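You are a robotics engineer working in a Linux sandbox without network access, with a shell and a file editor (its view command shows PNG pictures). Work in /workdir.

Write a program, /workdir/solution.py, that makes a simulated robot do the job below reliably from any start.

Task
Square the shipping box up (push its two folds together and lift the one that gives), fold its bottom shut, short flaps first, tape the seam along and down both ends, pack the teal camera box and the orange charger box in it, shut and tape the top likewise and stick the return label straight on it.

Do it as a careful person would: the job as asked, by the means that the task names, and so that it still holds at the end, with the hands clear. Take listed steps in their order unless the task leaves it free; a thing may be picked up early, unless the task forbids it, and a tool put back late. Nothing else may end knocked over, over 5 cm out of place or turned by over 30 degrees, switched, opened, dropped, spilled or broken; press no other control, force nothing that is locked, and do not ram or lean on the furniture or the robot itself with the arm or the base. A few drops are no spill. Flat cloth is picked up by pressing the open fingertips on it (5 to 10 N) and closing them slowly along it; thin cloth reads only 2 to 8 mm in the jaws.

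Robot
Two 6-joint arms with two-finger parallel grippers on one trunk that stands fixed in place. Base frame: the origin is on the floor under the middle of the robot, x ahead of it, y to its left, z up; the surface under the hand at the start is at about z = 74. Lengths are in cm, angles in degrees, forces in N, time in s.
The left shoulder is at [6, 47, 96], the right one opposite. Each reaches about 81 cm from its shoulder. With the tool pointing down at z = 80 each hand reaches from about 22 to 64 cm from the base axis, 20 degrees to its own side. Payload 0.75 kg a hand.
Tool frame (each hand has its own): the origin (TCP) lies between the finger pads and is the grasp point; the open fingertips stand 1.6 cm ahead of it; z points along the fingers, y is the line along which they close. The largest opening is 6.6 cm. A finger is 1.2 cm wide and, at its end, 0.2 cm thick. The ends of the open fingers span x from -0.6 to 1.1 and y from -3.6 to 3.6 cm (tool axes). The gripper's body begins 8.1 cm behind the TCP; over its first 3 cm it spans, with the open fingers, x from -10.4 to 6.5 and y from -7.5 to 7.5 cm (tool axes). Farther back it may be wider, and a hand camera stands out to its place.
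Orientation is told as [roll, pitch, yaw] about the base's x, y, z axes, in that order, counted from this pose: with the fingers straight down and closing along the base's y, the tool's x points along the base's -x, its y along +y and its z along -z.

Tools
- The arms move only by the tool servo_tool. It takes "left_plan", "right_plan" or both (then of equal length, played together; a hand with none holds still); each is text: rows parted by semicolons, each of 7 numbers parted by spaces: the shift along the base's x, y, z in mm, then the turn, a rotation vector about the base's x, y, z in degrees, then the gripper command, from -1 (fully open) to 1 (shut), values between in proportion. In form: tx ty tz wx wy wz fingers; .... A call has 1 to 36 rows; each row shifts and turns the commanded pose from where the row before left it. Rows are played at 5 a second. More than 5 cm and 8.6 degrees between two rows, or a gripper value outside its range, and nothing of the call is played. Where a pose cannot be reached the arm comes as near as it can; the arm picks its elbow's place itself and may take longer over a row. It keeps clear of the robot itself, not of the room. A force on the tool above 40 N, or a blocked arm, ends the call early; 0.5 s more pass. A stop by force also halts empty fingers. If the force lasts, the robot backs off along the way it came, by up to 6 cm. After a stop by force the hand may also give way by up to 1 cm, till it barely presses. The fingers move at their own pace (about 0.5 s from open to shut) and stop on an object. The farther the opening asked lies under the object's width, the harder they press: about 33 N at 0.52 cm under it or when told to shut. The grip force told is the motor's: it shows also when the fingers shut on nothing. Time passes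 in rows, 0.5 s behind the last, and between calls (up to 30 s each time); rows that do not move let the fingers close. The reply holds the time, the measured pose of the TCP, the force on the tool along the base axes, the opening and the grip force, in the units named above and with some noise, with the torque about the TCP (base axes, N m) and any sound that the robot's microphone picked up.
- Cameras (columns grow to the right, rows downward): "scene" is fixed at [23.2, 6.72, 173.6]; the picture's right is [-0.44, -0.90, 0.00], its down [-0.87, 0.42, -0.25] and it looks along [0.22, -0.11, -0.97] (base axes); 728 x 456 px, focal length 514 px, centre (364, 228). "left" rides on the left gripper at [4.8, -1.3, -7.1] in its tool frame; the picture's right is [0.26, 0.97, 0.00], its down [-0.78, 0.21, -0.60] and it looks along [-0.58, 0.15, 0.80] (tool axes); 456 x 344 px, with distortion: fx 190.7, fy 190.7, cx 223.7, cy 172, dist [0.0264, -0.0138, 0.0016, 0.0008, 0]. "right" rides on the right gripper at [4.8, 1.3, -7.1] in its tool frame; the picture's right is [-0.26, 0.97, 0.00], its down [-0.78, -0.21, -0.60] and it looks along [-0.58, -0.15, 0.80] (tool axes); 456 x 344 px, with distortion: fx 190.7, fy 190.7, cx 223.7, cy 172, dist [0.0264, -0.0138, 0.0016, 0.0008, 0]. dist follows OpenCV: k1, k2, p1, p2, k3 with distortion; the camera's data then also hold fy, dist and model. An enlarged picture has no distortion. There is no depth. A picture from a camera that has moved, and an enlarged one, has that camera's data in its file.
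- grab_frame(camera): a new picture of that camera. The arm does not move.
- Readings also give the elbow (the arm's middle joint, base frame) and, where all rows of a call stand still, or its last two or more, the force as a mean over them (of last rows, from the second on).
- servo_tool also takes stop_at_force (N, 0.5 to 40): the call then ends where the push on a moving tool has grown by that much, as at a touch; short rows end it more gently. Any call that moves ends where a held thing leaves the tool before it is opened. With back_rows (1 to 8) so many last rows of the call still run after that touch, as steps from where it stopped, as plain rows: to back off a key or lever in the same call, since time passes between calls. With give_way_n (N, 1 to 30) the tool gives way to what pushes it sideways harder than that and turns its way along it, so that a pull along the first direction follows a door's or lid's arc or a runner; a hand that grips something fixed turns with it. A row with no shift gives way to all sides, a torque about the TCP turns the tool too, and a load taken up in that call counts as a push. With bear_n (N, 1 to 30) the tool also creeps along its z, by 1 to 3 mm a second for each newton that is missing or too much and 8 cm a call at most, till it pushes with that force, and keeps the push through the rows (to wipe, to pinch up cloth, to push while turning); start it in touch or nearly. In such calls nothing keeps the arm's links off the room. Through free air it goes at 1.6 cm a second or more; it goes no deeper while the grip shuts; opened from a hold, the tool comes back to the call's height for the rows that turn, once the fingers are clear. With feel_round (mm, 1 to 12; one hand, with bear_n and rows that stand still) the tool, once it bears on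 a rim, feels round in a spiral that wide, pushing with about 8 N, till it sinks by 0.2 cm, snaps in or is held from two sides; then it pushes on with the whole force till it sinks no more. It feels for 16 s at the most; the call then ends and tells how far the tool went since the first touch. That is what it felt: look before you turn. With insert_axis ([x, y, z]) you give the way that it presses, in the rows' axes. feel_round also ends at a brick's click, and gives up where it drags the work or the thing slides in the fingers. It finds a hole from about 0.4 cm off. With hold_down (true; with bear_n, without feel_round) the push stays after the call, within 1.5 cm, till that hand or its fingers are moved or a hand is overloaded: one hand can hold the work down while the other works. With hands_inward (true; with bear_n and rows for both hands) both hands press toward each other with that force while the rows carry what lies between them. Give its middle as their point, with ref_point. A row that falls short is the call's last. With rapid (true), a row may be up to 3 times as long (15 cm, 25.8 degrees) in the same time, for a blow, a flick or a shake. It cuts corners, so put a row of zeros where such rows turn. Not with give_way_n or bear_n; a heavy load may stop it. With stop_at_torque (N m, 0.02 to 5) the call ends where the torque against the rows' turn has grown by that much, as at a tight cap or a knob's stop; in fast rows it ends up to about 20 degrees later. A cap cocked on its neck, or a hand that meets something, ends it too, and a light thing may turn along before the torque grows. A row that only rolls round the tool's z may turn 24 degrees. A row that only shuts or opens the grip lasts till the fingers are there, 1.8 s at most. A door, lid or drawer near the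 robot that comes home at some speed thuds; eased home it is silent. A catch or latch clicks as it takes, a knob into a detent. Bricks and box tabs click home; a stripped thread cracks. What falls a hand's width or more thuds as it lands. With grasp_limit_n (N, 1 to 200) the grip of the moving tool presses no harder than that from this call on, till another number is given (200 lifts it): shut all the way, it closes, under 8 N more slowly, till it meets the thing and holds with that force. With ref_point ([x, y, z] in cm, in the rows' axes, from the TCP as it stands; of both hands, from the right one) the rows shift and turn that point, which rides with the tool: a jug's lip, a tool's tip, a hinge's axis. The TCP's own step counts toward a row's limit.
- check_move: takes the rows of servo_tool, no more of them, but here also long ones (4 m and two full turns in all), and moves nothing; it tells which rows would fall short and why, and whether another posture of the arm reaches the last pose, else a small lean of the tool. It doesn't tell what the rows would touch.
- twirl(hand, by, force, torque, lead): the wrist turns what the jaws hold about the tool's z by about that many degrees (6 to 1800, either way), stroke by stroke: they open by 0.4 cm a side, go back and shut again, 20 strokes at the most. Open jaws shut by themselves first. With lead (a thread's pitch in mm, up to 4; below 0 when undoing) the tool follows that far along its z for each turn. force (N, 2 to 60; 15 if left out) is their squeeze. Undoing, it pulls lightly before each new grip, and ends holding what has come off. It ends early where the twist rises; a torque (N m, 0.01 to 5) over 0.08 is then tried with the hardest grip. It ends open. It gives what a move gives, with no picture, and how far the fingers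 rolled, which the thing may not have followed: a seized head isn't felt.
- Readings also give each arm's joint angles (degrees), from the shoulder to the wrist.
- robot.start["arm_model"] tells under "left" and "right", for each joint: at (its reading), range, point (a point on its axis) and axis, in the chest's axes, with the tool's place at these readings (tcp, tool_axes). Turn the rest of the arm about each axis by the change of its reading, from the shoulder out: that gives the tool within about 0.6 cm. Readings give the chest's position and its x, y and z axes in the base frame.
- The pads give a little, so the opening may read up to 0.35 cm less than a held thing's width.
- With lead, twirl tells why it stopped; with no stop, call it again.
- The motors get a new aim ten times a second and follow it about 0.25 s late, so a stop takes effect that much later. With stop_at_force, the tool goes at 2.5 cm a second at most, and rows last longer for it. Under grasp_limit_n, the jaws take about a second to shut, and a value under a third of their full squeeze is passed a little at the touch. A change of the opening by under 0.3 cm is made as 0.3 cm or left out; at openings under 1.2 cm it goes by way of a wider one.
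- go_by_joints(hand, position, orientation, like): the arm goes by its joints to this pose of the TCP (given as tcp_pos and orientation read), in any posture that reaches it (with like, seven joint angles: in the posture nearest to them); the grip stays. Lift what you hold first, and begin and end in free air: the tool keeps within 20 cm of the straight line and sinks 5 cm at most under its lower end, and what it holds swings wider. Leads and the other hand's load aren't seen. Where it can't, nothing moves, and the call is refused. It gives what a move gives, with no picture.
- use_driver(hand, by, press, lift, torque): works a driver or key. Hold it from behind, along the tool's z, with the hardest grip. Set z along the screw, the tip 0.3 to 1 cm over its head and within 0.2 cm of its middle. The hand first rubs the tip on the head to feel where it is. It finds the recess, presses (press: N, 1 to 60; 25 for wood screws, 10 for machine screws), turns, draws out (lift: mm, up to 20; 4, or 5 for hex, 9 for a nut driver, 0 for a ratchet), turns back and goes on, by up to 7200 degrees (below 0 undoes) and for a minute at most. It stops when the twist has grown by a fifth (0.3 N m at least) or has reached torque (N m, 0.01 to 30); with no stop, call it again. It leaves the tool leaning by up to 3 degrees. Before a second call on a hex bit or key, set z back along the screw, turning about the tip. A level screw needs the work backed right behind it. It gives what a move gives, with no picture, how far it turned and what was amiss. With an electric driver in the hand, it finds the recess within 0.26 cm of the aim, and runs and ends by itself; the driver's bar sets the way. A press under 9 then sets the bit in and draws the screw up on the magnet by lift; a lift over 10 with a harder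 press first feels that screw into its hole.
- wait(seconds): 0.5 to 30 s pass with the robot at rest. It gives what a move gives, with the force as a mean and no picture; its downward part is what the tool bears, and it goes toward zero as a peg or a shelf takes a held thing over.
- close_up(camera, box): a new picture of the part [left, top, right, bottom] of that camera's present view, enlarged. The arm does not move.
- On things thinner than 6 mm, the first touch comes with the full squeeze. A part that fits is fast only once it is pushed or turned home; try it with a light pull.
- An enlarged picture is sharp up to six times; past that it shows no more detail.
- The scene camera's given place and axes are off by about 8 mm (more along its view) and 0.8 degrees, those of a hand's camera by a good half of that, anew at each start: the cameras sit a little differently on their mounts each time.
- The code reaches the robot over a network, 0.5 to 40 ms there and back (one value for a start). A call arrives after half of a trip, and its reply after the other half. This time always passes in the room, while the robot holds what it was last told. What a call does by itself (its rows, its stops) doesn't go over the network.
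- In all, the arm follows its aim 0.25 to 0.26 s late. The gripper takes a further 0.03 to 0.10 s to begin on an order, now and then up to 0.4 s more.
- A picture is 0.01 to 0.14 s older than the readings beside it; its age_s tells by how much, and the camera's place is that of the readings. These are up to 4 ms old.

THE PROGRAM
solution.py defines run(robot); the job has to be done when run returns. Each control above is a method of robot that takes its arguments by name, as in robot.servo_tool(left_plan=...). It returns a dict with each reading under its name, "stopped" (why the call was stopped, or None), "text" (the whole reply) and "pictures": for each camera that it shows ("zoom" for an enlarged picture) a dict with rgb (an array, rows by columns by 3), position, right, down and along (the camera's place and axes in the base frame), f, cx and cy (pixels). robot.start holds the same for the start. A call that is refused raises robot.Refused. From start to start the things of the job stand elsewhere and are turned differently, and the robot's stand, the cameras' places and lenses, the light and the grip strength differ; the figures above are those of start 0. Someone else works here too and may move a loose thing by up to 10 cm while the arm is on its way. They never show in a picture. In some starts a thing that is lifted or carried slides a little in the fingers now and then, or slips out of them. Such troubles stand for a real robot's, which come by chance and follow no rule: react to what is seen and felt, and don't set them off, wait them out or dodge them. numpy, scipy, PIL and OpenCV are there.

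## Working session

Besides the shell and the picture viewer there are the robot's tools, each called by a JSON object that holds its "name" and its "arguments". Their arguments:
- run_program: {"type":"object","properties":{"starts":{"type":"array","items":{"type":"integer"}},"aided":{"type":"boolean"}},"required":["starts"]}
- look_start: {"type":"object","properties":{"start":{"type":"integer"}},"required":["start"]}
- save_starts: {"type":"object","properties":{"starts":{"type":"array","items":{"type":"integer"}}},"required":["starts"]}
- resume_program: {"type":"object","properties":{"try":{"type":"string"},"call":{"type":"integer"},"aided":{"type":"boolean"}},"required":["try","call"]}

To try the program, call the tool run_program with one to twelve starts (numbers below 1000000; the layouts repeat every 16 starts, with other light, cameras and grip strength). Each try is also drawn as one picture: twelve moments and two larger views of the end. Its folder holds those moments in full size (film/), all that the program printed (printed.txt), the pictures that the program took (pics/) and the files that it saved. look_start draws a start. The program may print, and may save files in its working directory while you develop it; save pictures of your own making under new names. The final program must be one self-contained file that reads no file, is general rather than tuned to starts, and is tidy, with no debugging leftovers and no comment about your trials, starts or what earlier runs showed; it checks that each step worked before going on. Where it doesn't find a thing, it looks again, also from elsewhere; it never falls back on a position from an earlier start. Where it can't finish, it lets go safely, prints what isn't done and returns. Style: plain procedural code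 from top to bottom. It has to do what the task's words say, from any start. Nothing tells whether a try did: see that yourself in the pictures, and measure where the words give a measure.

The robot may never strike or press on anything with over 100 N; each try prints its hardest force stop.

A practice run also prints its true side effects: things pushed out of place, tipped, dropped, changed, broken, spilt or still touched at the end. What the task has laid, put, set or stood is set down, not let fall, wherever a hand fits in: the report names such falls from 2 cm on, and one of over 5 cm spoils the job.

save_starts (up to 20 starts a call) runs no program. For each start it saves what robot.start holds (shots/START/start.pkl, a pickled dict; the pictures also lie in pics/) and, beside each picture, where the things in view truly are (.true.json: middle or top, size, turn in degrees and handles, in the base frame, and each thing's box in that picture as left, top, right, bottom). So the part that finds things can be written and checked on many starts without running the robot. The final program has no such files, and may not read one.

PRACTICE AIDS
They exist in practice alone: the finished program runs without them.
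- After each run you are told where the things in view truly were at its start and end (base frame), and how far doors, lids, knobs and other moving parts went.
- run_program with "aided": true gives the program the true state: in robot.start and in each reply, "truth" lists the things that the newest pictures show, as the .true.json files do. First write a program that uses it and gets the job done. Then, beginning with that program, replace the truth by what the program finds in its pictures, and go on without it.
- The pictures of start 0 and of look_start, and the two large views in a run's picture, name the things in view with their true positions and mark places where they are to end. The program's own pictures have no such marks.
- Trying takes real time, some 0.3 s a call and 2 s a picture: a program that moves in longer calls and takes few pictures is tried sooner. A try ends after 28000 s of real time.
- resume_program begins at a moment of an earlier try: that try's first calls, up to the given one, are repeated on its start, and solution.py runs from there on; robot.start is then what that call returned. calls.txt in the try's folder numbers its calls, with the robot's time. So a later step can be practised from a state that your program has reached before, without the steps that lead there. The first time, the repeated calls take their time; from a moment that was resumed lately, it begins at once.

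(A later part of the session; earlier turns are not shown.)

```bash
cd /workdir; cat dev/core.py
```

```text
import math

import cv2
import numpy as np
from scipy import ndimage, optimize
from scipy.spatial.transform import Rotation

HANDS = ('left', 'right')
SIDE = {'left': 1, 'right': -1}
X, Y, Z = np.eye(3)
DOWN = np.diag([-1., 1., -1.])
FREE = np.zeros(3)
EMPTY = (0., FREE, FREE)                    # a hand's load: its weight, its middle and the point that it pushes with
OPEN, SHUT = -1., 1.
TIP = 1.6                                   # fingertips ahead of the TCP
BULK = np.array([(-10.4, 0, -8.1), (-10.4, 0, -11.1), (6.5, 0, -8.1), (0, 7.5, -11.1), (0, -7.5, -11.1), (0, 0, -20)])    # the hand's outline
FINGERS = np.array([(x * (.7 + .2 * back), y * (3.6 + .4 * back), TIP - back) for x in (1, -1) for y in (1, -1) for back in range(10)])
OUTLINE = np.vstack([FINGERS, BULK, [(x, side * y, z) for x, y in ((-10.4, 2.5), (-6, 2.5), (-2, 7.5), (2, 7.5))
                                     for side in (1, -1) for z in (-8.1, -11.1)]])
UPPER, FORE, WRIST, CRANK = 30.585, 30., 20., 11.23
LOWEST = np.array([-175, -104, 2, -175, -105, -175.])
HIGHEST = np.array([175, 70, 178, 175, 126, 175.])
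HOME = np.array([15., -19., 102.])                   # shoulder and elbow angles of an arm held high at its side
INWARD = np.array([48., -24., 100.])                 # and of one held high toward the middle
FRICTION = np.array([.2, .48, .48, .2, .24, .2])     # degrees that a moving joint trails its aim
SAG = np.array([0, .02, .012, .02, .02, 0])          # degrees per cm of lever under gravity
GIVE = np.array([.5, .27, .21, .7, .45, 5.]) / 100     # degrees that a joint yields per N cm
S = {}                                      # what the program knows at the moment


class Amiss(Exception):
    """A step has not done what it should."""


# ---------------------------------------------------------------- geometry

def sin(a):
    return np.sin(np.radians(a))


def cos(a):
    return np.cos(np.radians(a))


def unit(v):
    return np.array(v, float) / np.linalg.norm(v)


def wrap(a, period=360.):
    return (a + period / 2) % period - period / 2


def heading(a):
    return np.array([cos(a), sin(a), 0.])


def bearing(v):
    return math.degrees(math.atan2(v[1], v[0]))


def turn(axis, degrees):
    x, y, z = unit(axis)
    k = np.array([[0, -z, y], [z, 0, -x], [-y, x, 0]])
    return np.eye(3) + sin(degrees) * k + (1 - cos(degrees)) * k @ k


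def turn_between(a, b):
    return Rotation.from_matrix(b @ a.T).as_rotvec(degrees=True)


def tool(z, x=None, y=None):
    """Tool axes with the fingers along z, and the tool's x or y as near as can be to the one given."""
    z = unit(z)
    if x is None:
        x = np.cross(y, z)
    x = unit(x - z * (np.array(x) @ z))
    return np.column_stack([x, np.cross(z, x), z])


def at_tip(point, axes):
    return np.array(point, float) - TIP * axes[:, 2]


def gap(width):
    return 1 - 2 * width / 6.6


# ---------------------------------------------------------------- arms

def chain(hand, q):
    """Joint points, joint axes, TCP and tool axes at these joint angles."""
    s = SIDE[hand]
    shoulder = S['shoulder'][hand]
    m = turn(Z, -s * q[0])
    axes = [-s * Z, m[:, 1], m[:, 1]]
    elbow = shoulder + UPPER * m @ [sin(q[1] + CRANK), 0, cos(q[1] + CRANK)]
    m = m @ turn(Y, q[1] + q[2])
    axes.append(-s * m[:, 2])
    wrist = elbow + FORE * m[:, 2]
    m = m @ turn(Z, -s * q[3])
    axes.append(m[:, 1])
    m = m @ turn(Y, q[4])
    axes.append(-s * m[:, 2])
    m = m @ turn(Z, -s * q[5])
    return np.array([shoulder, shoulder, elbow, wrist, wrist, wrist]), np.array(axes), wrist + WRIST * m[:, 2], m


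def solve(hand, pos, axes, near=None):
    """Joint angles for a pose: the posture nearest to near, else both postures; None where it is out of reach."""
    s = SIDE[hand]
    d = pos - WRIST * axes[:, 2] - S['shoulder'][hand]
    reach = np.linalg.norm(d)
    if not 5 < reach < UPPER + FORE - .1:
        return None
    slope = math.degrees(math.acos(d[2] / reach))
    q1 = slope - CRANK - math.degrees(math.acos((UPPER ** 2 + reach ** 2 - FORE ** 2) / (2 * UPPER * reach)))
    q2 = slope - q1 + math.degrees(math.acos((FORE ** 2 + reach ** 2 - UPPER ** 2) / (2 * FORE * reach)))
    m = (turn(Z, bearing(d)) @ turn(Y, q1 + q2)).T @ axes
    q3, q4, q5 = -s * bearing(m[:, 2]), math.degrees(math.acos(np.clip(m[2, 2], -1, 1))), -s * bearing([-m[2, 0], m[2, 1]])
    both = np.array([[-s * bearing(d), q1, q2, q3, q4, q5], [-s * bearing(d), q1, q2, wrap(q3 + 180), -q4, wrap(q5 + 180)]])
    if near is None:
        return both
    both = near + wrap(both - near)
    return both[np.abs(both - near).sum(1).argmin()]


def slack(q):
    """How many degrees the joints stay from their ends."""
    return -99. if q is None else min((q - LOWEST).min(), (HIGHEST - q).min(), q[2] - 27)


def between(a, b, part):
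    return a[0] + (b[0] - a[0]) * part, Rotation.from_rotvec(turn_between(a[1], b[1]) * part, degrees=True).as_matrix() @ a[1]


def trace(hand, poses, q):
    """The least slack of the joints, and of the hand to the robot's own base, on the way through these poses from posture q."""
    least = slack(q)
    for a, b in zip(poses, poses[1:]):
        count = 1 + int(max(np.linalg.norm(b[0] - a[0]) / 3, np.linalg.norm(turn_between(a[1], b[1])) / 8))
        for k in range(count):
            pos, axes = between(a, b, (k + 1) / count)
            q, last = solve(hand, pos, axes, q), q
            if q is None:
                return -99.
            if pos[0] < 40 and pos[2] < 92:
                pos, axes = chain(hand, q - S['offset'][hand])[2:]
            x, _, z = (pos + BULK @ axes.T).T
            least = min(least, slack(q), 45 - np.abs(q - last).max(), 6 * np.max([x - 18, z - 87.5, (x + .65 * z - 72.6) / 1.2], axis=0).min())
    return least


def posture(hand, poses):
    """The posture at the first of these poses from which the arm gets through them best, and its slack."""
    both = solve(hand, *poses[0][:2])
    if both is None:
        return None, -99.
    slacks = [trace(hand, poses, q) for q in both]
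    best = np.argmax([min(least, 12) - .01 * np.abs(q - S['joints'][hand]).sum() for q, least in zip(both, slacks)])
    return both[best], slacks[best]


def leaning(hand, tip, axes, spare=3):
    """These tool axes, leant toward the shoulder as far as it takes to bring the fingertips to tip."""
    about = np.cross(tip - S['shoulder'][hand], Z)
    for angle in range(0, 70, 2):
        leant = turn(about, angle) @ axes
        if posture(hand, [(at_tip(tip, leant), leant)])[1] > spare:
            return leant
    return axes


def joints(hand):
    return np.delete(np.array(S['now'][hand + '_joint angles'], float), 2) + S['offset'][hand]


def pose(hand):
    """The TCP and the tool axes, put right by what is known of the joints' zero points."""
    q = joints(hand)
    (pos, axes), true, read = reading(hand), chain(hand, q)[2:], chain(hand, q - S['offset'][hand])[2:]
    return pos + true[0] - read[0], true[1] @ read[1].T @ axes


def call(name, **arguments):
    reply = getattr(S['robot'], name)(**arguments)
    if 'left_tcp_pos' in reply:
        S['now'] = reply
        S['heard'] += str(reply.get('heard') or '')
    return reply


def aim_for(hand, pos, axes, push):
    """The command that brings a soft arm to this pose and makes it push there with this force."""
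    last = S['joints'][hand]
    q = solve(hand, pos, axes, last)
    if q is None:
        return pos, axes
    points, joint_axes, tcp, m = chain(hand, q)
    weight, middle, nose = S['load'][hand]
    own, load, levers = (np.cross(joint_axes, tcp + m @ at - points) for at in (FREE, middle, nose))
    change = q - last + .3 * GIVE * (levers @ (push - S['push'][hand]))
    S['joints'][hand], S['push'][hand] = q, push
    S['lead'][hand] = np.clip(S['lead'][hand] + 3 * change, -FRICTION, FRICTION)
    return chain(hand, q - S['offset'][hand] + S['lead'][hand] + SAG * own[:, 2] + GIVE * (levers @ push + weight * load[:, 2]))[2:]


def resync(hand):
    """After a stop the commanded pose is the one that is read."""
    S['aim'][hand], S['goal'][hand], S['joints'][hand] = reading(hand), pose(hand), joints(hand)
    S['lead'][hand], S['push'][hand] = np.zeros(6), FREE


def row_to(hand, pos, axes, grip, push):
    aim = aim_for(hand, pos, axes, push)
    shift, twist = aim[0] - S['aim'][hand][0], turn_between(S['aim'][hand][1], aim[1])
    part = min(1., 4.95 / max(np.linalg.norm(shift), 1e-9), 8.5 / max(np.linalg.norm(twist), 1e-9))
    S['aim'][hand] = (S['aim'][hand][0] + part * shift,
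                      Rotation.from_rotvec(part * twist, degrees=True).as_matrix() @ S['aim'][hand][1])
    S['goal'][hand], S['grip'][hand] = (pos, axes), grip
    return ' '.join('%.3f' % v for v in (*(10 * part * shift), *(part * twist), grip))


def move(step=3.5, twist=7., left=None, right=None, **options):
    """Take one hand or both through lists of (TCP, axes, grip, push); what is None or left out stays as it is."""
    ways = {hand: way for hand, way in zip(HANDS, (left, right)) if way}
    last = {hand: (*S['goal'][hand], S['grip'][hand], S['push'][hand]) for hand in ways}
    rows = []
    for i in range(max(len(way) for way in ways.values())):
        ends, count = {}, 1
        for hand, way in ways.items():
            given = (*way[min(i, len(way) - 1)], None, None, None)
            ends[hand] = [old if new is None else new for old, new in zip(last[hand], given)]
            count = max(count, np.linalg.norm(ends[hand][0] - last[hand][0]) / step,
                        np.linalg.norm(turn_between(last[hand][1], ends[hand][1])) / twist,
                        np.linalg.norm(ends[hand][3] - last[hand][3]) / 4)
        count = math.ceil(count - 1e-6)
        for k in range(1, count + 1):
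            rows.append({hand: (*between(last[hand], end, k / count), end[2], last[hand][3] + (end[3] - last[hand][3]) * k / count)
                         for hand, end in ends.items()})
        last = ends
    for first in range(0, len(rows), 36):
        reply = call('servo_tool', **{hand + '_plan': ';'.join(row_to(hand, *row[hand]) for row in rows[first:first + 36])
                                      for hand in ways}, **options)
        if reply['stopped'] or 'out of reach' in reply['text']:
            for hand in ways:
                resync(hand)
            if reply['stopped']:
                raise Amiss(reply['stopped'])
            break


def go(hand, pos=None, axes=None, grip=None, push=None, **options):
    move(**{hand: [(pos, axes, grip, push)]}, **options)


def shift(hand, by, **options):
    go(hand, S['goal'][hand][0] + by, **options)


def set_grip(hand, grip, rows=3, **options):
    move(**{hand: [(None, None, grip)] * rows}, **options)


def force(hand):
    return np.array(S['now'][hand + '_contact_force'], float)


def touch(hand, way=-Z, reach=4., step=.25):
    """Feel along this way in short steps till the hand is held up; gives the TCP there."""
    behind, borne = [], []
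    for _ in range(int(reach / step)):
        shift(hand, step * way)
        behind.append((S['goal'][hand][0] - pose(hand)[0]) @ way)
        borne.append(-force(hand) @ way)
        hard = borne[-1] > 20 or len(borne) > 2 and borne[-1] > max(borne[-2] + 8, 13)
        if hard or behind[-1] - min(behind) > .25 and borne[-1] > max(min(borne) + 4, 10):
            shift(hand, -way * behind[-1])
            return S['goal'][hand][0]
    raise Amiss('the hand met nothing')


def by_joints(hand, q):
    """Send the arm to these joint angles; tells whether it went."""
    like = q - S['offset'][hand]
    pos, axes = chain(hand, like)[2:]
    try:
        call('go_by_joints', hand=hand, position=pos.tolist(), like=np.insert(like, 2, 0).tolist(),
             orientation=Rotation.from_matrix(axes @ DOWN).as_euler('xyz', degrees=True).tolist())
    except S['robot'].Refused:
        return False
    resync(hand)
    S['aim'][hand] = pos, axes
    return True


def swing(hand, q):
    """At the high place, turn the wrist to these angles; a flip is made by the joints, with the wrist nearly straight."""
    twist, bend, roll = S['joints'][hand][3:]
    if bend * q[4] < 0 or abs(twist - q[3]) > 100:
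        zero = S['offset'][hand][4]
        glide(**{hand: np.append(HOME, (twist, zero + math.copysign(15, bend), roll))})
        any(by_joints(hand, np.append(HOME, (q[3], zero + math.copysign(bent, q[4]), q[5]))) for bent in (12, 6, 20))
    glide(**{hand: np.append(HOME, q[3:])})


def begin(robot):
    start = robot.start
    S.update(robot=robot, now=start, heard='', held=None, aim={}, goal={}, joints={}, lead={}, push={}, grip=dict.fromkeys(HANDS, OPEN))
    S['first'] = {name: value for name, value in start.items() if name.startswith(HANDS)}
    S['shoulder'] = {hand: np.array(start['chest position']) + start['arm_model'][hand]['point'][1] for hand in HANDS}
    S['offset'] = dict.fromkeys(HANDS, np.zeros(6))
    S['load'] = dict.fromkeys(HANDS, EMPTY)
    S['cameras'] = start['pictures']
    S['mount'] = dict.fromkeys(S['cameras'], np.zeros(6))
    for hand in HANDS:
        resync(hand)


def glide(**targets):
    """Take the arms to these joint angles, each joint turning evenly."""
    count = max(math.ceil(np.abs(q - S['joints'][hand]).max() / 12) for hand, q in targets.items())
    ways = {hand: [chain(hand, S['joints'][hand] + (q - S['joints'][hand]) * (k + 1) / count)[2:] for k in range(count)]
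            for hand, q in targets.items() if np.abs(q - S['joints'][hand]).max() > 1}
    if ways:
        move(**ways, step=4.5, twist=8)


def parked(hand):
    return np.abs(S['joints'][hand][:3] - HOME).max() < 2


def park(*hands):
    glide(**{hand: np.append(HOME, S['joints'][hand][3:]) for hand in hands})


def ready(**ways):
    """By way of the high place at their sides, bring hands to the first of these poses, in the posture that suits the rest."""
    postures = {hand: posture(hand, way)[0] for hand, way in ways.items()}
    if any(q is None for q in postures.values()):
        raise Amiss('it is out of reach')
    park(*ways)
    for hand, q in postures.items():
        swing(hand, q)
    glide(**postures)
    trim(*ways)


def reading(hand, reply=None):
    """The TCP and the tool axes as they are read."""
    reply = reply or S['now']
    return (np.array(reply[hand + '_tcp_pos'], float),
            Rotation.from_euler('xyz', reply[hand + '_orientation'], degrees=True).as_matrix() @ DOWN)


def pinch(hand, least, most, what):
    """Shut the fingers, and see that they hold something between so thin and so thick."""
    if S['grip'][hand] != SHUT:
        set_grip(hand, SHUT, 5)
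    if not least < S['now'][hand + '_width'] < most:
        raise Amiss('the fingers missed ' + what)


def let_go(*hands):
    """Set down what is held, draw the hands back and up from the work, and park them."""
    hands, ways = hands or HANDS, {}
    for hand in hands:
        if S['held'] == hand:
            if S['now'][hand + '_width'] > 1:
                go(hand, push=FREE)
                touch(hand, reach=30, step=.7)
            S['held'], S['load'][hand] = None, EMPTY
        if not parked(hand):
            (pos, axes), width = pose(hand), S['now'][hand + '_width']
            back = pos - 5 * axes[:, 2] + Z
            ways[hand] = [(pos, axes, gap(min(width + 1.5, 6.6)) if width > .1 else None, FREE)] * 3 + [(back,), (back + 7 * Z,)]
    if ways:
        move(**ways, step=1.5)
    park(*hands)


def trim(*hands):
    """Let the hands come to rest in free air, and take what they are off their goals for a drift of the commanded pose."""
    call('wait', seconds=.5)
    for hand in hands:
        (pos, axes), goal, aim = pose(hand), S['goal'][hand], S['aim'][hand]
        S['aim'][hand] = aim[0] + pos - goal[0], axes @ goal[1].T @ aim[1]


def creep(hand, pos, way):
    """Take a short step to pos, allowing along this way for what the hand has been off its last goal."""
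    go(hand, pos + way * np.clip(.8 * (S['goal'][hand][0] - pose(hand)[0]) @ way, -.3, .3), step=.4)
```

```bash
cd /workdir; cat dev/vision.py dev/fit.py
```

```text
LEAFLET = np.array([72., -12., 87.])        # the back of the table, where the leaflet stands
FACING = np.array([-.81, 0, .59])
VIEWS = ((40, 12, 118, -165), (34, 44, 114, 75), (42, 42, 112, -105), (42, 0, 104, 30), (38, 8, 96, -150), (38, 16, 96, 0))


# ---------------------------------------------------------------- cameras

def turned(vector):
    return Rotation.from_rotvec(vector, degrees=True).as_matrix()


def camera_of(picture):
    return np.array(picture['position'], float), np.column_stack([picture['right'], picture['down'], picture['along']])


def placed(shot, offset, mount):
    """A camera's true place and axes, given the errors of its arm's joint readings and of its mount."""
    eye, axes = shot['told']
    eye, axes = eye + axes @ mount[:3], axes @ turned(mount[3:])
    if shot['camera'] == 'scene':
        return eye, axes
    true, read = (chain(shot['camera'], shot['arms'][shot['camera']][0] + error)[2:] for error in (offset, 0))
    m = true[1] @ read[1].T
    return true[0] + m @ (eye - read[0]), m @ axes


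def project(shot, points):
    """The pixels and the depths of these points."""
    d = (points - shot['eye']) @ shot['axes']
    return d[..., :2] / np.maximum(d[..., 2:], 1.) * shot['f'] + shot['middle'], d[..., 2]


def rays(shot, pixels):
    return np.column_stack([(pixels - shot['middle']) / shot['f'], np.ones(len(pixels))]) @ shot['axes'].T


def as_shot(camera, picture, told):
    shot = dict(camera=camera, told=told, rgb=picture['rgb'], f=picture['f'], middle=np.array([picture['cx'], picture['cy']]) - .5)
    shot['arms'] = {hand: (joints(hand) - S['offset'][hand], S['now'][hand + '_width']) for hand in HANDS}
    shot['eye'], shot['axes'] = placed(shot, S['offset'].get(camera), S['mount'][camera])
    return shot


def look(camera, point, radius):
    """An enlarged picture of what lies within radius of this point; None where the camera doesn't face it."""
    whole = S['cameras'][camera]
    eye, axes = camera_of(whole)
    if camera in HANDS:
        (pos, m), (first_pos, first_m) = reading(camera), reading(camera, S['first'])
        eye, axes = pos + m @ first_m.T @ (eye - first_pos), m @ first_m.T @ axes
    pixel, depth = project(as_shot(camera, whole, (eye, axes)), point)
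    size = np.array(whole['rgb'].shape[1::-1])
    if depth < 5 or (pixel < 0).any() or (pixel > size).any():
        return None
    half = size * np.clip(radius * whole['f'] / depth / size[1], 1 / 12, .5)
    pixel = np.clip(pixel, half, size - half)
    picture = call('close_up', camera=camera, box=[int(k) for k in np.round([*(pixel - half), *(pixel + half)])])['pictures']['zoom']
    return dict(as_shot(camera, picture, camera_of(picture)), scale=picture['f'] / depth)


def aimed(way, roll, aside=12):
    """Tool axes that put what lies this way into the part of the hand's picture that is clear of the fingers."""
    return turn(way, roll) @ tool(way, y=Z) @ turn(Y, aside)


def peer(hand, point, vantage=HOME):
    """From high up, turn a hand's camera toward this point."""
    park(hand)
    now = S['joints'][hand]
    wrist = chain(hand, np.append(vantage, now[3:]))[0][3]
    choices = [q for roll in range(0, 360, 20) for axes in [aimed(point - wrist, roll, 4)]
               for q in solve(hand, wrist + WRIST * axes[:, 2], axes) if slack(q) > 8]
    q = min(choices, key=lambda q: np.abs(q - now).sum() + 100 * (q[4] * now[4] < 0 or abs(q[3] - now[3]) > 100))
    swing(hand, q)
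    glide(**{hand: q})


# ---------------------------------------------------------------- calibration

def on_leaflet(shot, size=(880, 640), scale=10):
    """The picture in grey, the picture as if taken square to the leaflet, and the mapping from the second to the first."""
    across = unit(np.cross(Z, FACING))
    down = np.cross(across, FACING)
    lens = np.array([[shot['f'], 0, shot['middle'][0]], [0, shot['f'], shot['middle'][1]], [0, 0, 1]])
    corner = LEAFLET - (across * size[0] + down * size[1]) / 2 / scale
    mapping = lens @ shot['axes'].T @ np.column_stack([across / scale, down / scale, corner - shot['eye']])
    grey = cv2.cvtColor(shot['rgb'], cv2.COLOR_RGB2GRAY)
    return grey, cv2.warpPerspective(grey, mapping, size, flags=cv2.INTER_CUBIC | cv2.WARP_INVERSE_MAP), mapping


def detail(grey):
    smooth = cv2.GaussianBlur(grey.astype(np.float32), (0, 0), 1)
    fine = smooth - cv2.GaussianBlur(smooth, (0, 0), 6)
    return np.clip(128 + 50 * fine / np.sqrt(cv2.GaussianBlur(fine * fine, (0, 0), 10) + 20), 0, 255).astype(np.uint8)


def match_leaflet(shots):
    """Find the same points of the leaflet in the pictures: gives the best picture and (other, its pixels, the other's)."""
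    greys, flats, mappings = zip(*map(on_leaflet, shots))
    features = [cv2.SIFT_create(1500).detectAndCompute(flat, None) for flat in flats]

    def pair(i, j):
        if i == j or min(len(features[i][0]), len(features[j][0])) < 20:
            return None, []
        good = [a for a, b in cv2.BFMatcher().knnMatch(features[i][1], features[j][1], 2) if a.distance < .8 * b.distance]
        if len(good) < 20:
            return None, []
        here = np.float32([features[i][0][k.queryIdx].pt for k in good])
        mapping, fits = cv2.findHomography(here, np.float32([features[j][0][k.trainIdx].pt for k in good]), cv2.RANSAC, 2.5)
        return mapping, here[fits[:, 0] > 0]
    richest = sorted((i for i, shot in enumerate(shots) if shot['camera'] in HANDS), key=lambda i: -len(features[i][0]))[:4]
    pairs = {i: [pair(i, j) for j in range(len(shots))] for i in richest}
    best = max(pairs, key=lambda i: sum(len(points) ** .5 for _, points in pairs[i]))
    sharp, matches = detail(flats[best]), []
    for j, (mapping, points) in enumerate(pairs[best]):
        if len(points) < 20:
            continue
        mapping = mappings[j] @ mapping
        inside = cv2.fillConvexPoly(np.zeros_like(sharp), cv2.convexHull(points.astype(np.int32)), 1)
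        corners = cv2.goodFeaturesToTrack(sharp, 300, .05, 10, mask=inside, blockSize=7)
        if corners is None or len(corners) < 30:
            continue
        for _ in range(2):
            other = detail(cv2.warpPerspective(greys[j], mapping, sharp.shape[::-1], flags=cv2.INTER_CUBIC | cv2.WARP_INVERSE_MAP))
            moved = cv2.calcOpticalFlowPyrLK(sharp, other, corners, None, winSize=(21, 21), maxLevel=1)[0]
            change, fits = cv2.findHomography(corners, moved, cv2.RANSAC, .8)
            mapping = mapping if change is None else mapping @ change
        kept = corners[fits[:, 0] > 0]
        if len(kept) >= max(30, .4 * len(corners)):
            kept = kept[np.linspace(0, len(kept) - 1, 30).astype(int)]
            matches.append((shots[j], *(cv2.perspectiveTransform(kept, m)[:, 0].astype(float) for m in (mappings[best], mapping))))
    return shots[best], matches


def adjust(first, matches):
    """The errors of the joints' zero points and of the cameras' mounts that make the pictures agree.

    Gives them, with the points seen on the leaflet and the misfit in pixels."""
    shots, cameras = [first] + [match[0] for match in matches], (*HANDS, 'scene')
    spread = np.array([[1.5, 1, 1, 4, 4, 4]] * 2 + [[.3, .3, .7, .4, .4, .4]] * 2 + [[.6, .6, 1.4, .6, .6, .6], [20, 1, 1, 1, 1, 1]]
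                      + [[.08, .08, .08, .15, .15, .2]] * len(shots))

    def misfits(scaled):
        errors = scaled.reshape(-1, 6) * spread
        seen = []
        for shot, play in zip(shots, errors[6:]):
            k = cameras.index(shot['camera'])
            eye, axes = placed(shot, errors[k] + play, errors[2 + k])
            seen.append(dict(shot, eye=eye, axes=axes))
        shift, swing_, tilt = errors[5, :3]
        normal = FACING + swing_ * Y + tilt * np.cross(Y, FACING)
        ways = rays(seen[0], np.concatenate([match[1] for match in matches]))
        points = seen[0]['eye'] + ways * ((LEAFLET + shift * X - seen[0]['eye']) @ normal / (ways @ normal))[:, None]
        return np.array([project(shot, part)[0] - match[2] for shot, part, match in zip(seen[1:], np.split(points, len(matches)), matches)]), points
    scaled = optimize.least_squares(lambda k: np.append(k, misfits(k)[0] / .08), np.zeros(spread.size), method='lm', xtol=1e-4, ftol=1e-4).x
    errors, (misfit, points) = scaled.reshape(-1, 6) * spread, misfits(scaled)
    return dict(zip(HANDS, errors[:2])), dict(zip(cameras, errors[2:5])), points, misfit.std()


def calibrate():
    """Look at the leaflet from many postures, and learn from that where the hands and the cameras truly are."""
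    def facing(hand, x, y, z, roll):
        tip = np.array([x, SIDE[hand] * y, z])
        axes = aimed(LEAFLET - tip, SIDE[hand] * roll)
        return solve(hand, at_tip(tip, axes), axes)[0]
    park(*HANDS)
    shots = [look('scene', LEAFLET, 27)]
    for views in (VIEWS, VIEWS[::-1]):
        for k, (left, right) in enumerate(zip(views, views[::-1])):
            glide(left=facing('left', *left), right=facing('right', *right))
            call('wait', seconds=.5)
            shots += [look(camera, LEAFLET, 27) for camera in (*HANDS, 'scene')[:3 if views != VIEWS and k % 2 else 2]]
        park(*HANDS)
        first, matches = match_leaflet([shot for shot in shots if shot])
        cameras = [first['camera']] + [match[0]['camera'] for match in matches]
        if 'scene' in cameras and min(map(cameras.count, HANDS)) >= 5:
            offsets, mounts, points, misfit = adjust(first, matches)
            if misfit < .6:
                S['offset'], S['mount'], S['leaflet'] = offsets, mounts, points
                for hand in HANDS:
                    S['joints'][hand] = S['joints'][hand] + offsets[hand]
                    S['goal'][hand] = chain(hand, S['joints'][hand])[2:]
                return [dict(shot, **dict(zip(('eye', 'axes'), placed(shot, offsets.get(shot['camera']), mounts[shot['camera']]))))
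                        for shot in shots if shot]
    raise Amiss('the leaflet cannot be made out')
TOLERANCES = (.8, .35, .12)                 # how far from its place an edge still counts, from coarse to fine
SLOPES = 16
FLAT, CLOSED = (0, 0, 0, 0), (90, 90, 90, 90)        # the angles of the right, near, left and far flap


# ---------------------------------------------------------------- finding things by their edges

def arms_in(shot):
    """Which pixels the arms cover."""
    covered = np.zeros(shot['rgb'].shape[:2], np.uint8)
    for hand, (q, width) in shot['arms'].items():
        points, _, tcp, axes = chain(hand, q + S['offset'][hand])
        links = [(points[0], points[2], 6, 5), (points[2], points[3], 5, 4.5), (points[3], tcp - 11 * axes[:, 2], 4.5, 4)]
        parts = [((0, side * (width / 2 + .2), TIP), (0, side * (width / 2 + 1.8), -7), .7, 2.2) for side in (1, -1)]
        parts += [((0, -7, -9.5), (0, 7, -9.5), 2.5, 2.5), ((-8.5, 0, -9.5), (5, 0, -8.5), 3, 2.5)]
        for a, b, first, last in links + [(tcp + axes @ a, tcp + axes @ b, *radii) for a, b, *radii in parts]:
            for pixel, depth, radius in zip(*project(shot, np.linspace(a, b, 16)), np.linspace(first, last, 16)):
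                if depth > radius + 1:
                    cv2.circle(covered, tuple(map(int, pixel)), int(radius * shot['f'] / depth), 1, -1)
    covered[[0, -1]] = covered[:, [0, -1]] = 1
    return covered > 0


def prepare(shot):
    """Work out how clearly an edge of each slope passes each pixel, for each tolerance."""
    if 'edges' in shot:
        return
    red, green, blue = np.moveaxis(np.log(shot['rgb'].astype(np.float32) + 15), -1, 0)
    layers = shot['layers'] = np.dstack([(red + green + blue) / 3, red - blue, green - (red + blue) / 2])
    y, x = np.mgrid[-9:10, -9:10]
    strengths = []
    for k in range(SLOPES):
        a = 180 * k / SLOPES
        along, across = x * cos(a) + y * sin(a), y * cos(a) - x * sin(a)
        kernel = across * np.exp(-across ** 2 / 2.4 - along ** 2 / 28)
        strengths.append(np.linalg.norm(cv2.filter2D(layers, -1, kernel / np.abs(kernel).sum()), axis=2))
    shot['covered'], shot['edges'] = arms_in(shot), np.zeros((len(TOLERANCES), *np.shape(strengths)), np.float32)
    grain = np.median(strengths[0][~shot['covered']]) if not shot['covered'].all() else 1.
    for k, strength in enumerate(strengths):
        clear = np.maximum(strength - .7 * strengths[k - SLOPES // 2], 0)
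        clear = (clear / (clear + max(4 * grain, .012)) * ~shot['covered']).astype(np.float32)
        for level, tolerance in enumerate(TOLERANCES):
            size = tolerance * shot['scale']
            wide = cv2.GaussianBlur(cv2.dilate(clear, np.ones((2 * int(.7 * size) + 1,) * 2)), (0, 0), .6 * size)
            shot['edges'][level, k] = (wide - cv2.blur(wide, (int(4 * shot['scale']) + 1,) * 2)) * ~shot['covered']


def pixels_of(shot, points):
    """Rows and columns; what lies outside the picture falls on its rim, which counts as covered."""
    return np.moveaxis(np.clip(np.round(project(shot, points)[0][..., ::-1]), 0, np.array(shot['rgb'].shape[:2]) - 1).astype(int), -1, 0)


def colours(shot, points):
    """Brightness, redness and greenness at these points, on a log scale; nan where they aren't in view."""
    prepare(shot)
    y, x = pixels_of(shot, points)
    return np.where(shot['covered'][y, x, None], np.nan, shot['layers'][y, x])


def outline(faces):
    """Points along the rims of these flat faces, each with the way that its rim runs."""
    starts = np.concatenate(faces)
    runs = np.concatenate([np.roll(face, -1, 0) for face in faces]) - starts
    lengths = np.linalg.norm(runs, axis=1)
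    counts = np.maximum(np.round(lengths / .9), 1).astype(int)
    rim = np.repeat(np.arange(len(runs)), counts)
    points = starts[rim] + runs[rim] * np.concatenate([(np.arange(count) + .5) / count for count in counts])[:, None]
    once = np.unique(np.round(points, 1), axis=0, return_index=True)[1]
    return points[once], (runs / lengths[:, None])[rim[once]]


def in_sight(points, screens, eye):
    """Which points none of the screens hides from this eye."""
    corners, into = screens
    here, there = (points - corners) @ into, (eye - corners) @ into
    behind = here[..., 2] * np.sign(there[..., 2]) < -.1
    crossing = here + (there - here) * (here[..., 2:] / (here[..., 2:] - there[..., 2:] + 1e-9))
    return ~(behind & (np.abs(crossing[..., 0] - .5) < .505) & (np.abs(crossing[..., 1] - .5) < .505)).any(0)


def match(shots, shape, c, yaw, level, shifts=np.zeros((1, 3))):
    """How well a shape at c with this yaw meets the pictures' edges at each shift: the mean, the part in view and the sum."""
    screens, points, ways = shape
    m, score, seen, count = turn(Z, yaw), 0., 0., 1e-9
    for shot in shots:
        prepare(shot)
        free = in_sight(points, screens, (shot['eye'] - c) @ m)
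        here = c + points[free] @ m.T
        run = project(shot, here + .1 * ways[free] @ m.T)[0] - project(shot, here)[0]
        slopes = np.round(np.arctan2(run[:, 1], run[:, 0]) * SLOPES / np.pi).astype(int) % SLOPES
        weights = np.minimum(np.linalg.norm(run, axis=1) * 10 / shot['scale'], 1)
        y, x = pixels_of(shot, here + shifts[:, None])
        usable = ~shot['covered'][y, x] * weights
        score, seen, count = score + (shot['edges'][level, slopes, y, x] * usable).sum(1), seen + usable.sum(1), count + weights.sum()
    return score / (.75 * seen + .25 * count), seen / count, score - .05 * seen


def without(shot, shape, c, yaw):
    """The picture with the edges of this shape covered up."""
    screens, points, _ = shape
    m, known = turn(Z, yaw), np.zeros(shot['covered'].shape, np.uint8)
    for pixel in project(shot, c + points[in_sight(points, screens, (shot['eye'] - c) @ m)] @ m.T)[0]:
        cv2.circle(known, tuple(map(int, np.clip(pixel, -99, 9999))), round(.55 * shot['scale']), 1, -1)
    return dict(shot, covered=shot['covered'] | (known > 0))


def grid(reach, step):
    ticks = np.arange(-round(reach / step), round(reach / step) + 1) * step
    return np.array([(x, y, 0) for x in ticks for y in ticks if math.hypot(x, y) < reach + step / 2])


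def locate(shots, shape, c, yaw, reach, turns, allowed=None):
    """Where a shape stands, within reach of c and so many degrees of yaw: (c, yaw, how clearly it shows, the part in view)."""
    per_cm = math.degrees(1 / np.linalg.norm(shape[1][:, :2], axis=1).max())

    def search(c, yaw, level, reach, turns):
        step = 1.25 * TOLERANCES[level]
        shifts, yaws = grid(reach, step), yaw + np.linspace(-turns, turns, 2 * round(turns / per_cm / step / 1.3) + 1)
        table = np.array([match(shots, shape, c, a, level, shifts)[0] for a in yaws])
        if allowed and not level:
            table -= ~allowed(c + shifts)
        while True:
            i, j = np.unravel_index(table.argmax(), table.shape)
            yield c + shifts[j], yaws[i], table[i, j]
            table[np.ix_(np.abs(yaws - yaws[i]) < 2 * per_cm, np.linalg.norm(shifts - shifts[j], axis=1) < 2)] = -1
    rough = search(c, yaw, 0, reach, turns)
    better = sorted((next(search(*next(rough)[:2], 1, 1.3, 1.2 * per_cm)) for _ in range(10)), key=lambda found: -found[2])
    c, yaw, _ = max((next(search(*found[:2], 2, .6, .6 * per_cm)) for found in better[:3]), key=lambda found: found[2])
    score, seen, _ = match(shots, shape, c, yaw, 2)
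    return c, yaw, score[0], seen[0]


# ---------------------------------------------------------------- the things' shapes

def shaped(faces, marks=None):
    """A shape: its four-cornered faces as screens, each a corner and the mapping into its axes, and the outline of its marks."""
    quads = np.reshape(faces, (-1, 4, 3))
    a, b = quads[:, 1] - quads[:, 0], quads[:, 3] - quads[:, 0]
    normals = np.cross(a, b)
    screens = quads[:, :1], np.linalg.inv(np.stack([a, b, normals / np.linalg.norm(normals, axis=1, keepdims=True)], axis=1))
    return (screens, *outline(faces if marks is None else marks))


def slab(x, y, z):
    """The top and the sides of a block that spans these ranges."""
    top = np.array([(x[0], y[0], z[1]), (x[1], y[0], z[1]), (x[1], y[1], z[1]), (x[0], y[1], z[1])], float)
    low = top - (z[1] - z[0]) * Z
    return [top] + [np.array([top[k - 1], top[k], low[k], low[k - 1]]) for k in range(4)]


def disc(x, y, z, radius):
    return np.array([(x + radius * cos(a), y + radius * sin(a), z) for a in np.arange(0, 360, 55 / radius)])


def carton(wall, near=FLAT, far=FLAT):
    """The box as it lies along x on its front wall: the walls from that one round by +x, then their flaps toward +y and -y."""
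    side = 16.1 * (Z * sin(wall) - X * cos(wall))
    corners = np.array([-11.05 * X, 11.05 * X, 11.05 * X + side, -11.05 * X + side]) + .25 * Z
    ends = list(zip(corners, np.roll(corners, -1, 0)))
    faces = [np.array([a + 5.1 * Y, b + 5.1 * Y, b - 5.1 * Y, a - 5.1 * Y]) for a, b in ends]
    for out, angles in ((Y, near), (-Y, far)):
        for (a, b), angle in zip(ends, angles):
            along = unit(b - a)
            a, b, leaf = a + .3 * along + 5.1 * out, b - .3 * along + 5.1 * out, 8 * (out * cos(angle) + np.cross(along, Y) * sin(angle))
            faces.append(np.array([a, b, b + leaf, a + leaf]))
    return faces


def box_faces(rim, wall, flaps):
    """The box's faces as it lies (rim None) or as it stands, about its middle, with its upper rim so high."""
    if rim is None:
        return carton(wall, flaps)
    faces = carton(wall, flaps)[:12 if rim > 15 else 8]
    return [(face - np.mean(faces[:4], (0, 1))) @ turn(X, 90).T + (rim - 5) * Z for face in faces]


def label_feeder():
    """The label, along x from its free end, on top of its feeder."""
    return shaped(slab((-5.7, 5.7), (-3.8, 3.8), (0, 7.55))[:1] + slab((-2.4, 8.2), (-5.9, 5.9), (0, 7.5)))


def tape_gun():
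    """The gun as it lies on its side, its nose toward x."""
    handle = slab((-15.2, -2), (-3.2, -.2), (0, 3))[0]
    return shaped([], [disc(3.7, 1.1, 5.4, 5.4), disc(3.7, 1.1, 5.5, 3.7), disc(14.1, -4.9, 5.6, 1.2), handle])


def box_shape(rim, wall, flaps):
    """The box's shape; on the shaded walls of the standing box, the crease of a flap that isn't bent hardly shows and is left out."""
    faces = box_faces(rim, wall, flaps)
    screens, points, ways = shaped(faces)
    shown = np.ones(len(points), bool)
    for face, angle in zip(faces[4:], (*flaps, *FLAT)):
        if rim and abs(angle) < 25:
            shown &= np.linalg.norm(np.cross(points - face[0], unit(face[1] - face[0])), axis=1) > .1
    return screens, points[shown], ways[shown]


def tape_strip(height):
    """The two edges of a strip of tape along x."""
    return shaped([], [np.array([(-10.5, y, height), (10.5, y, height)]) for y in (-2.4, 2.4)])
```

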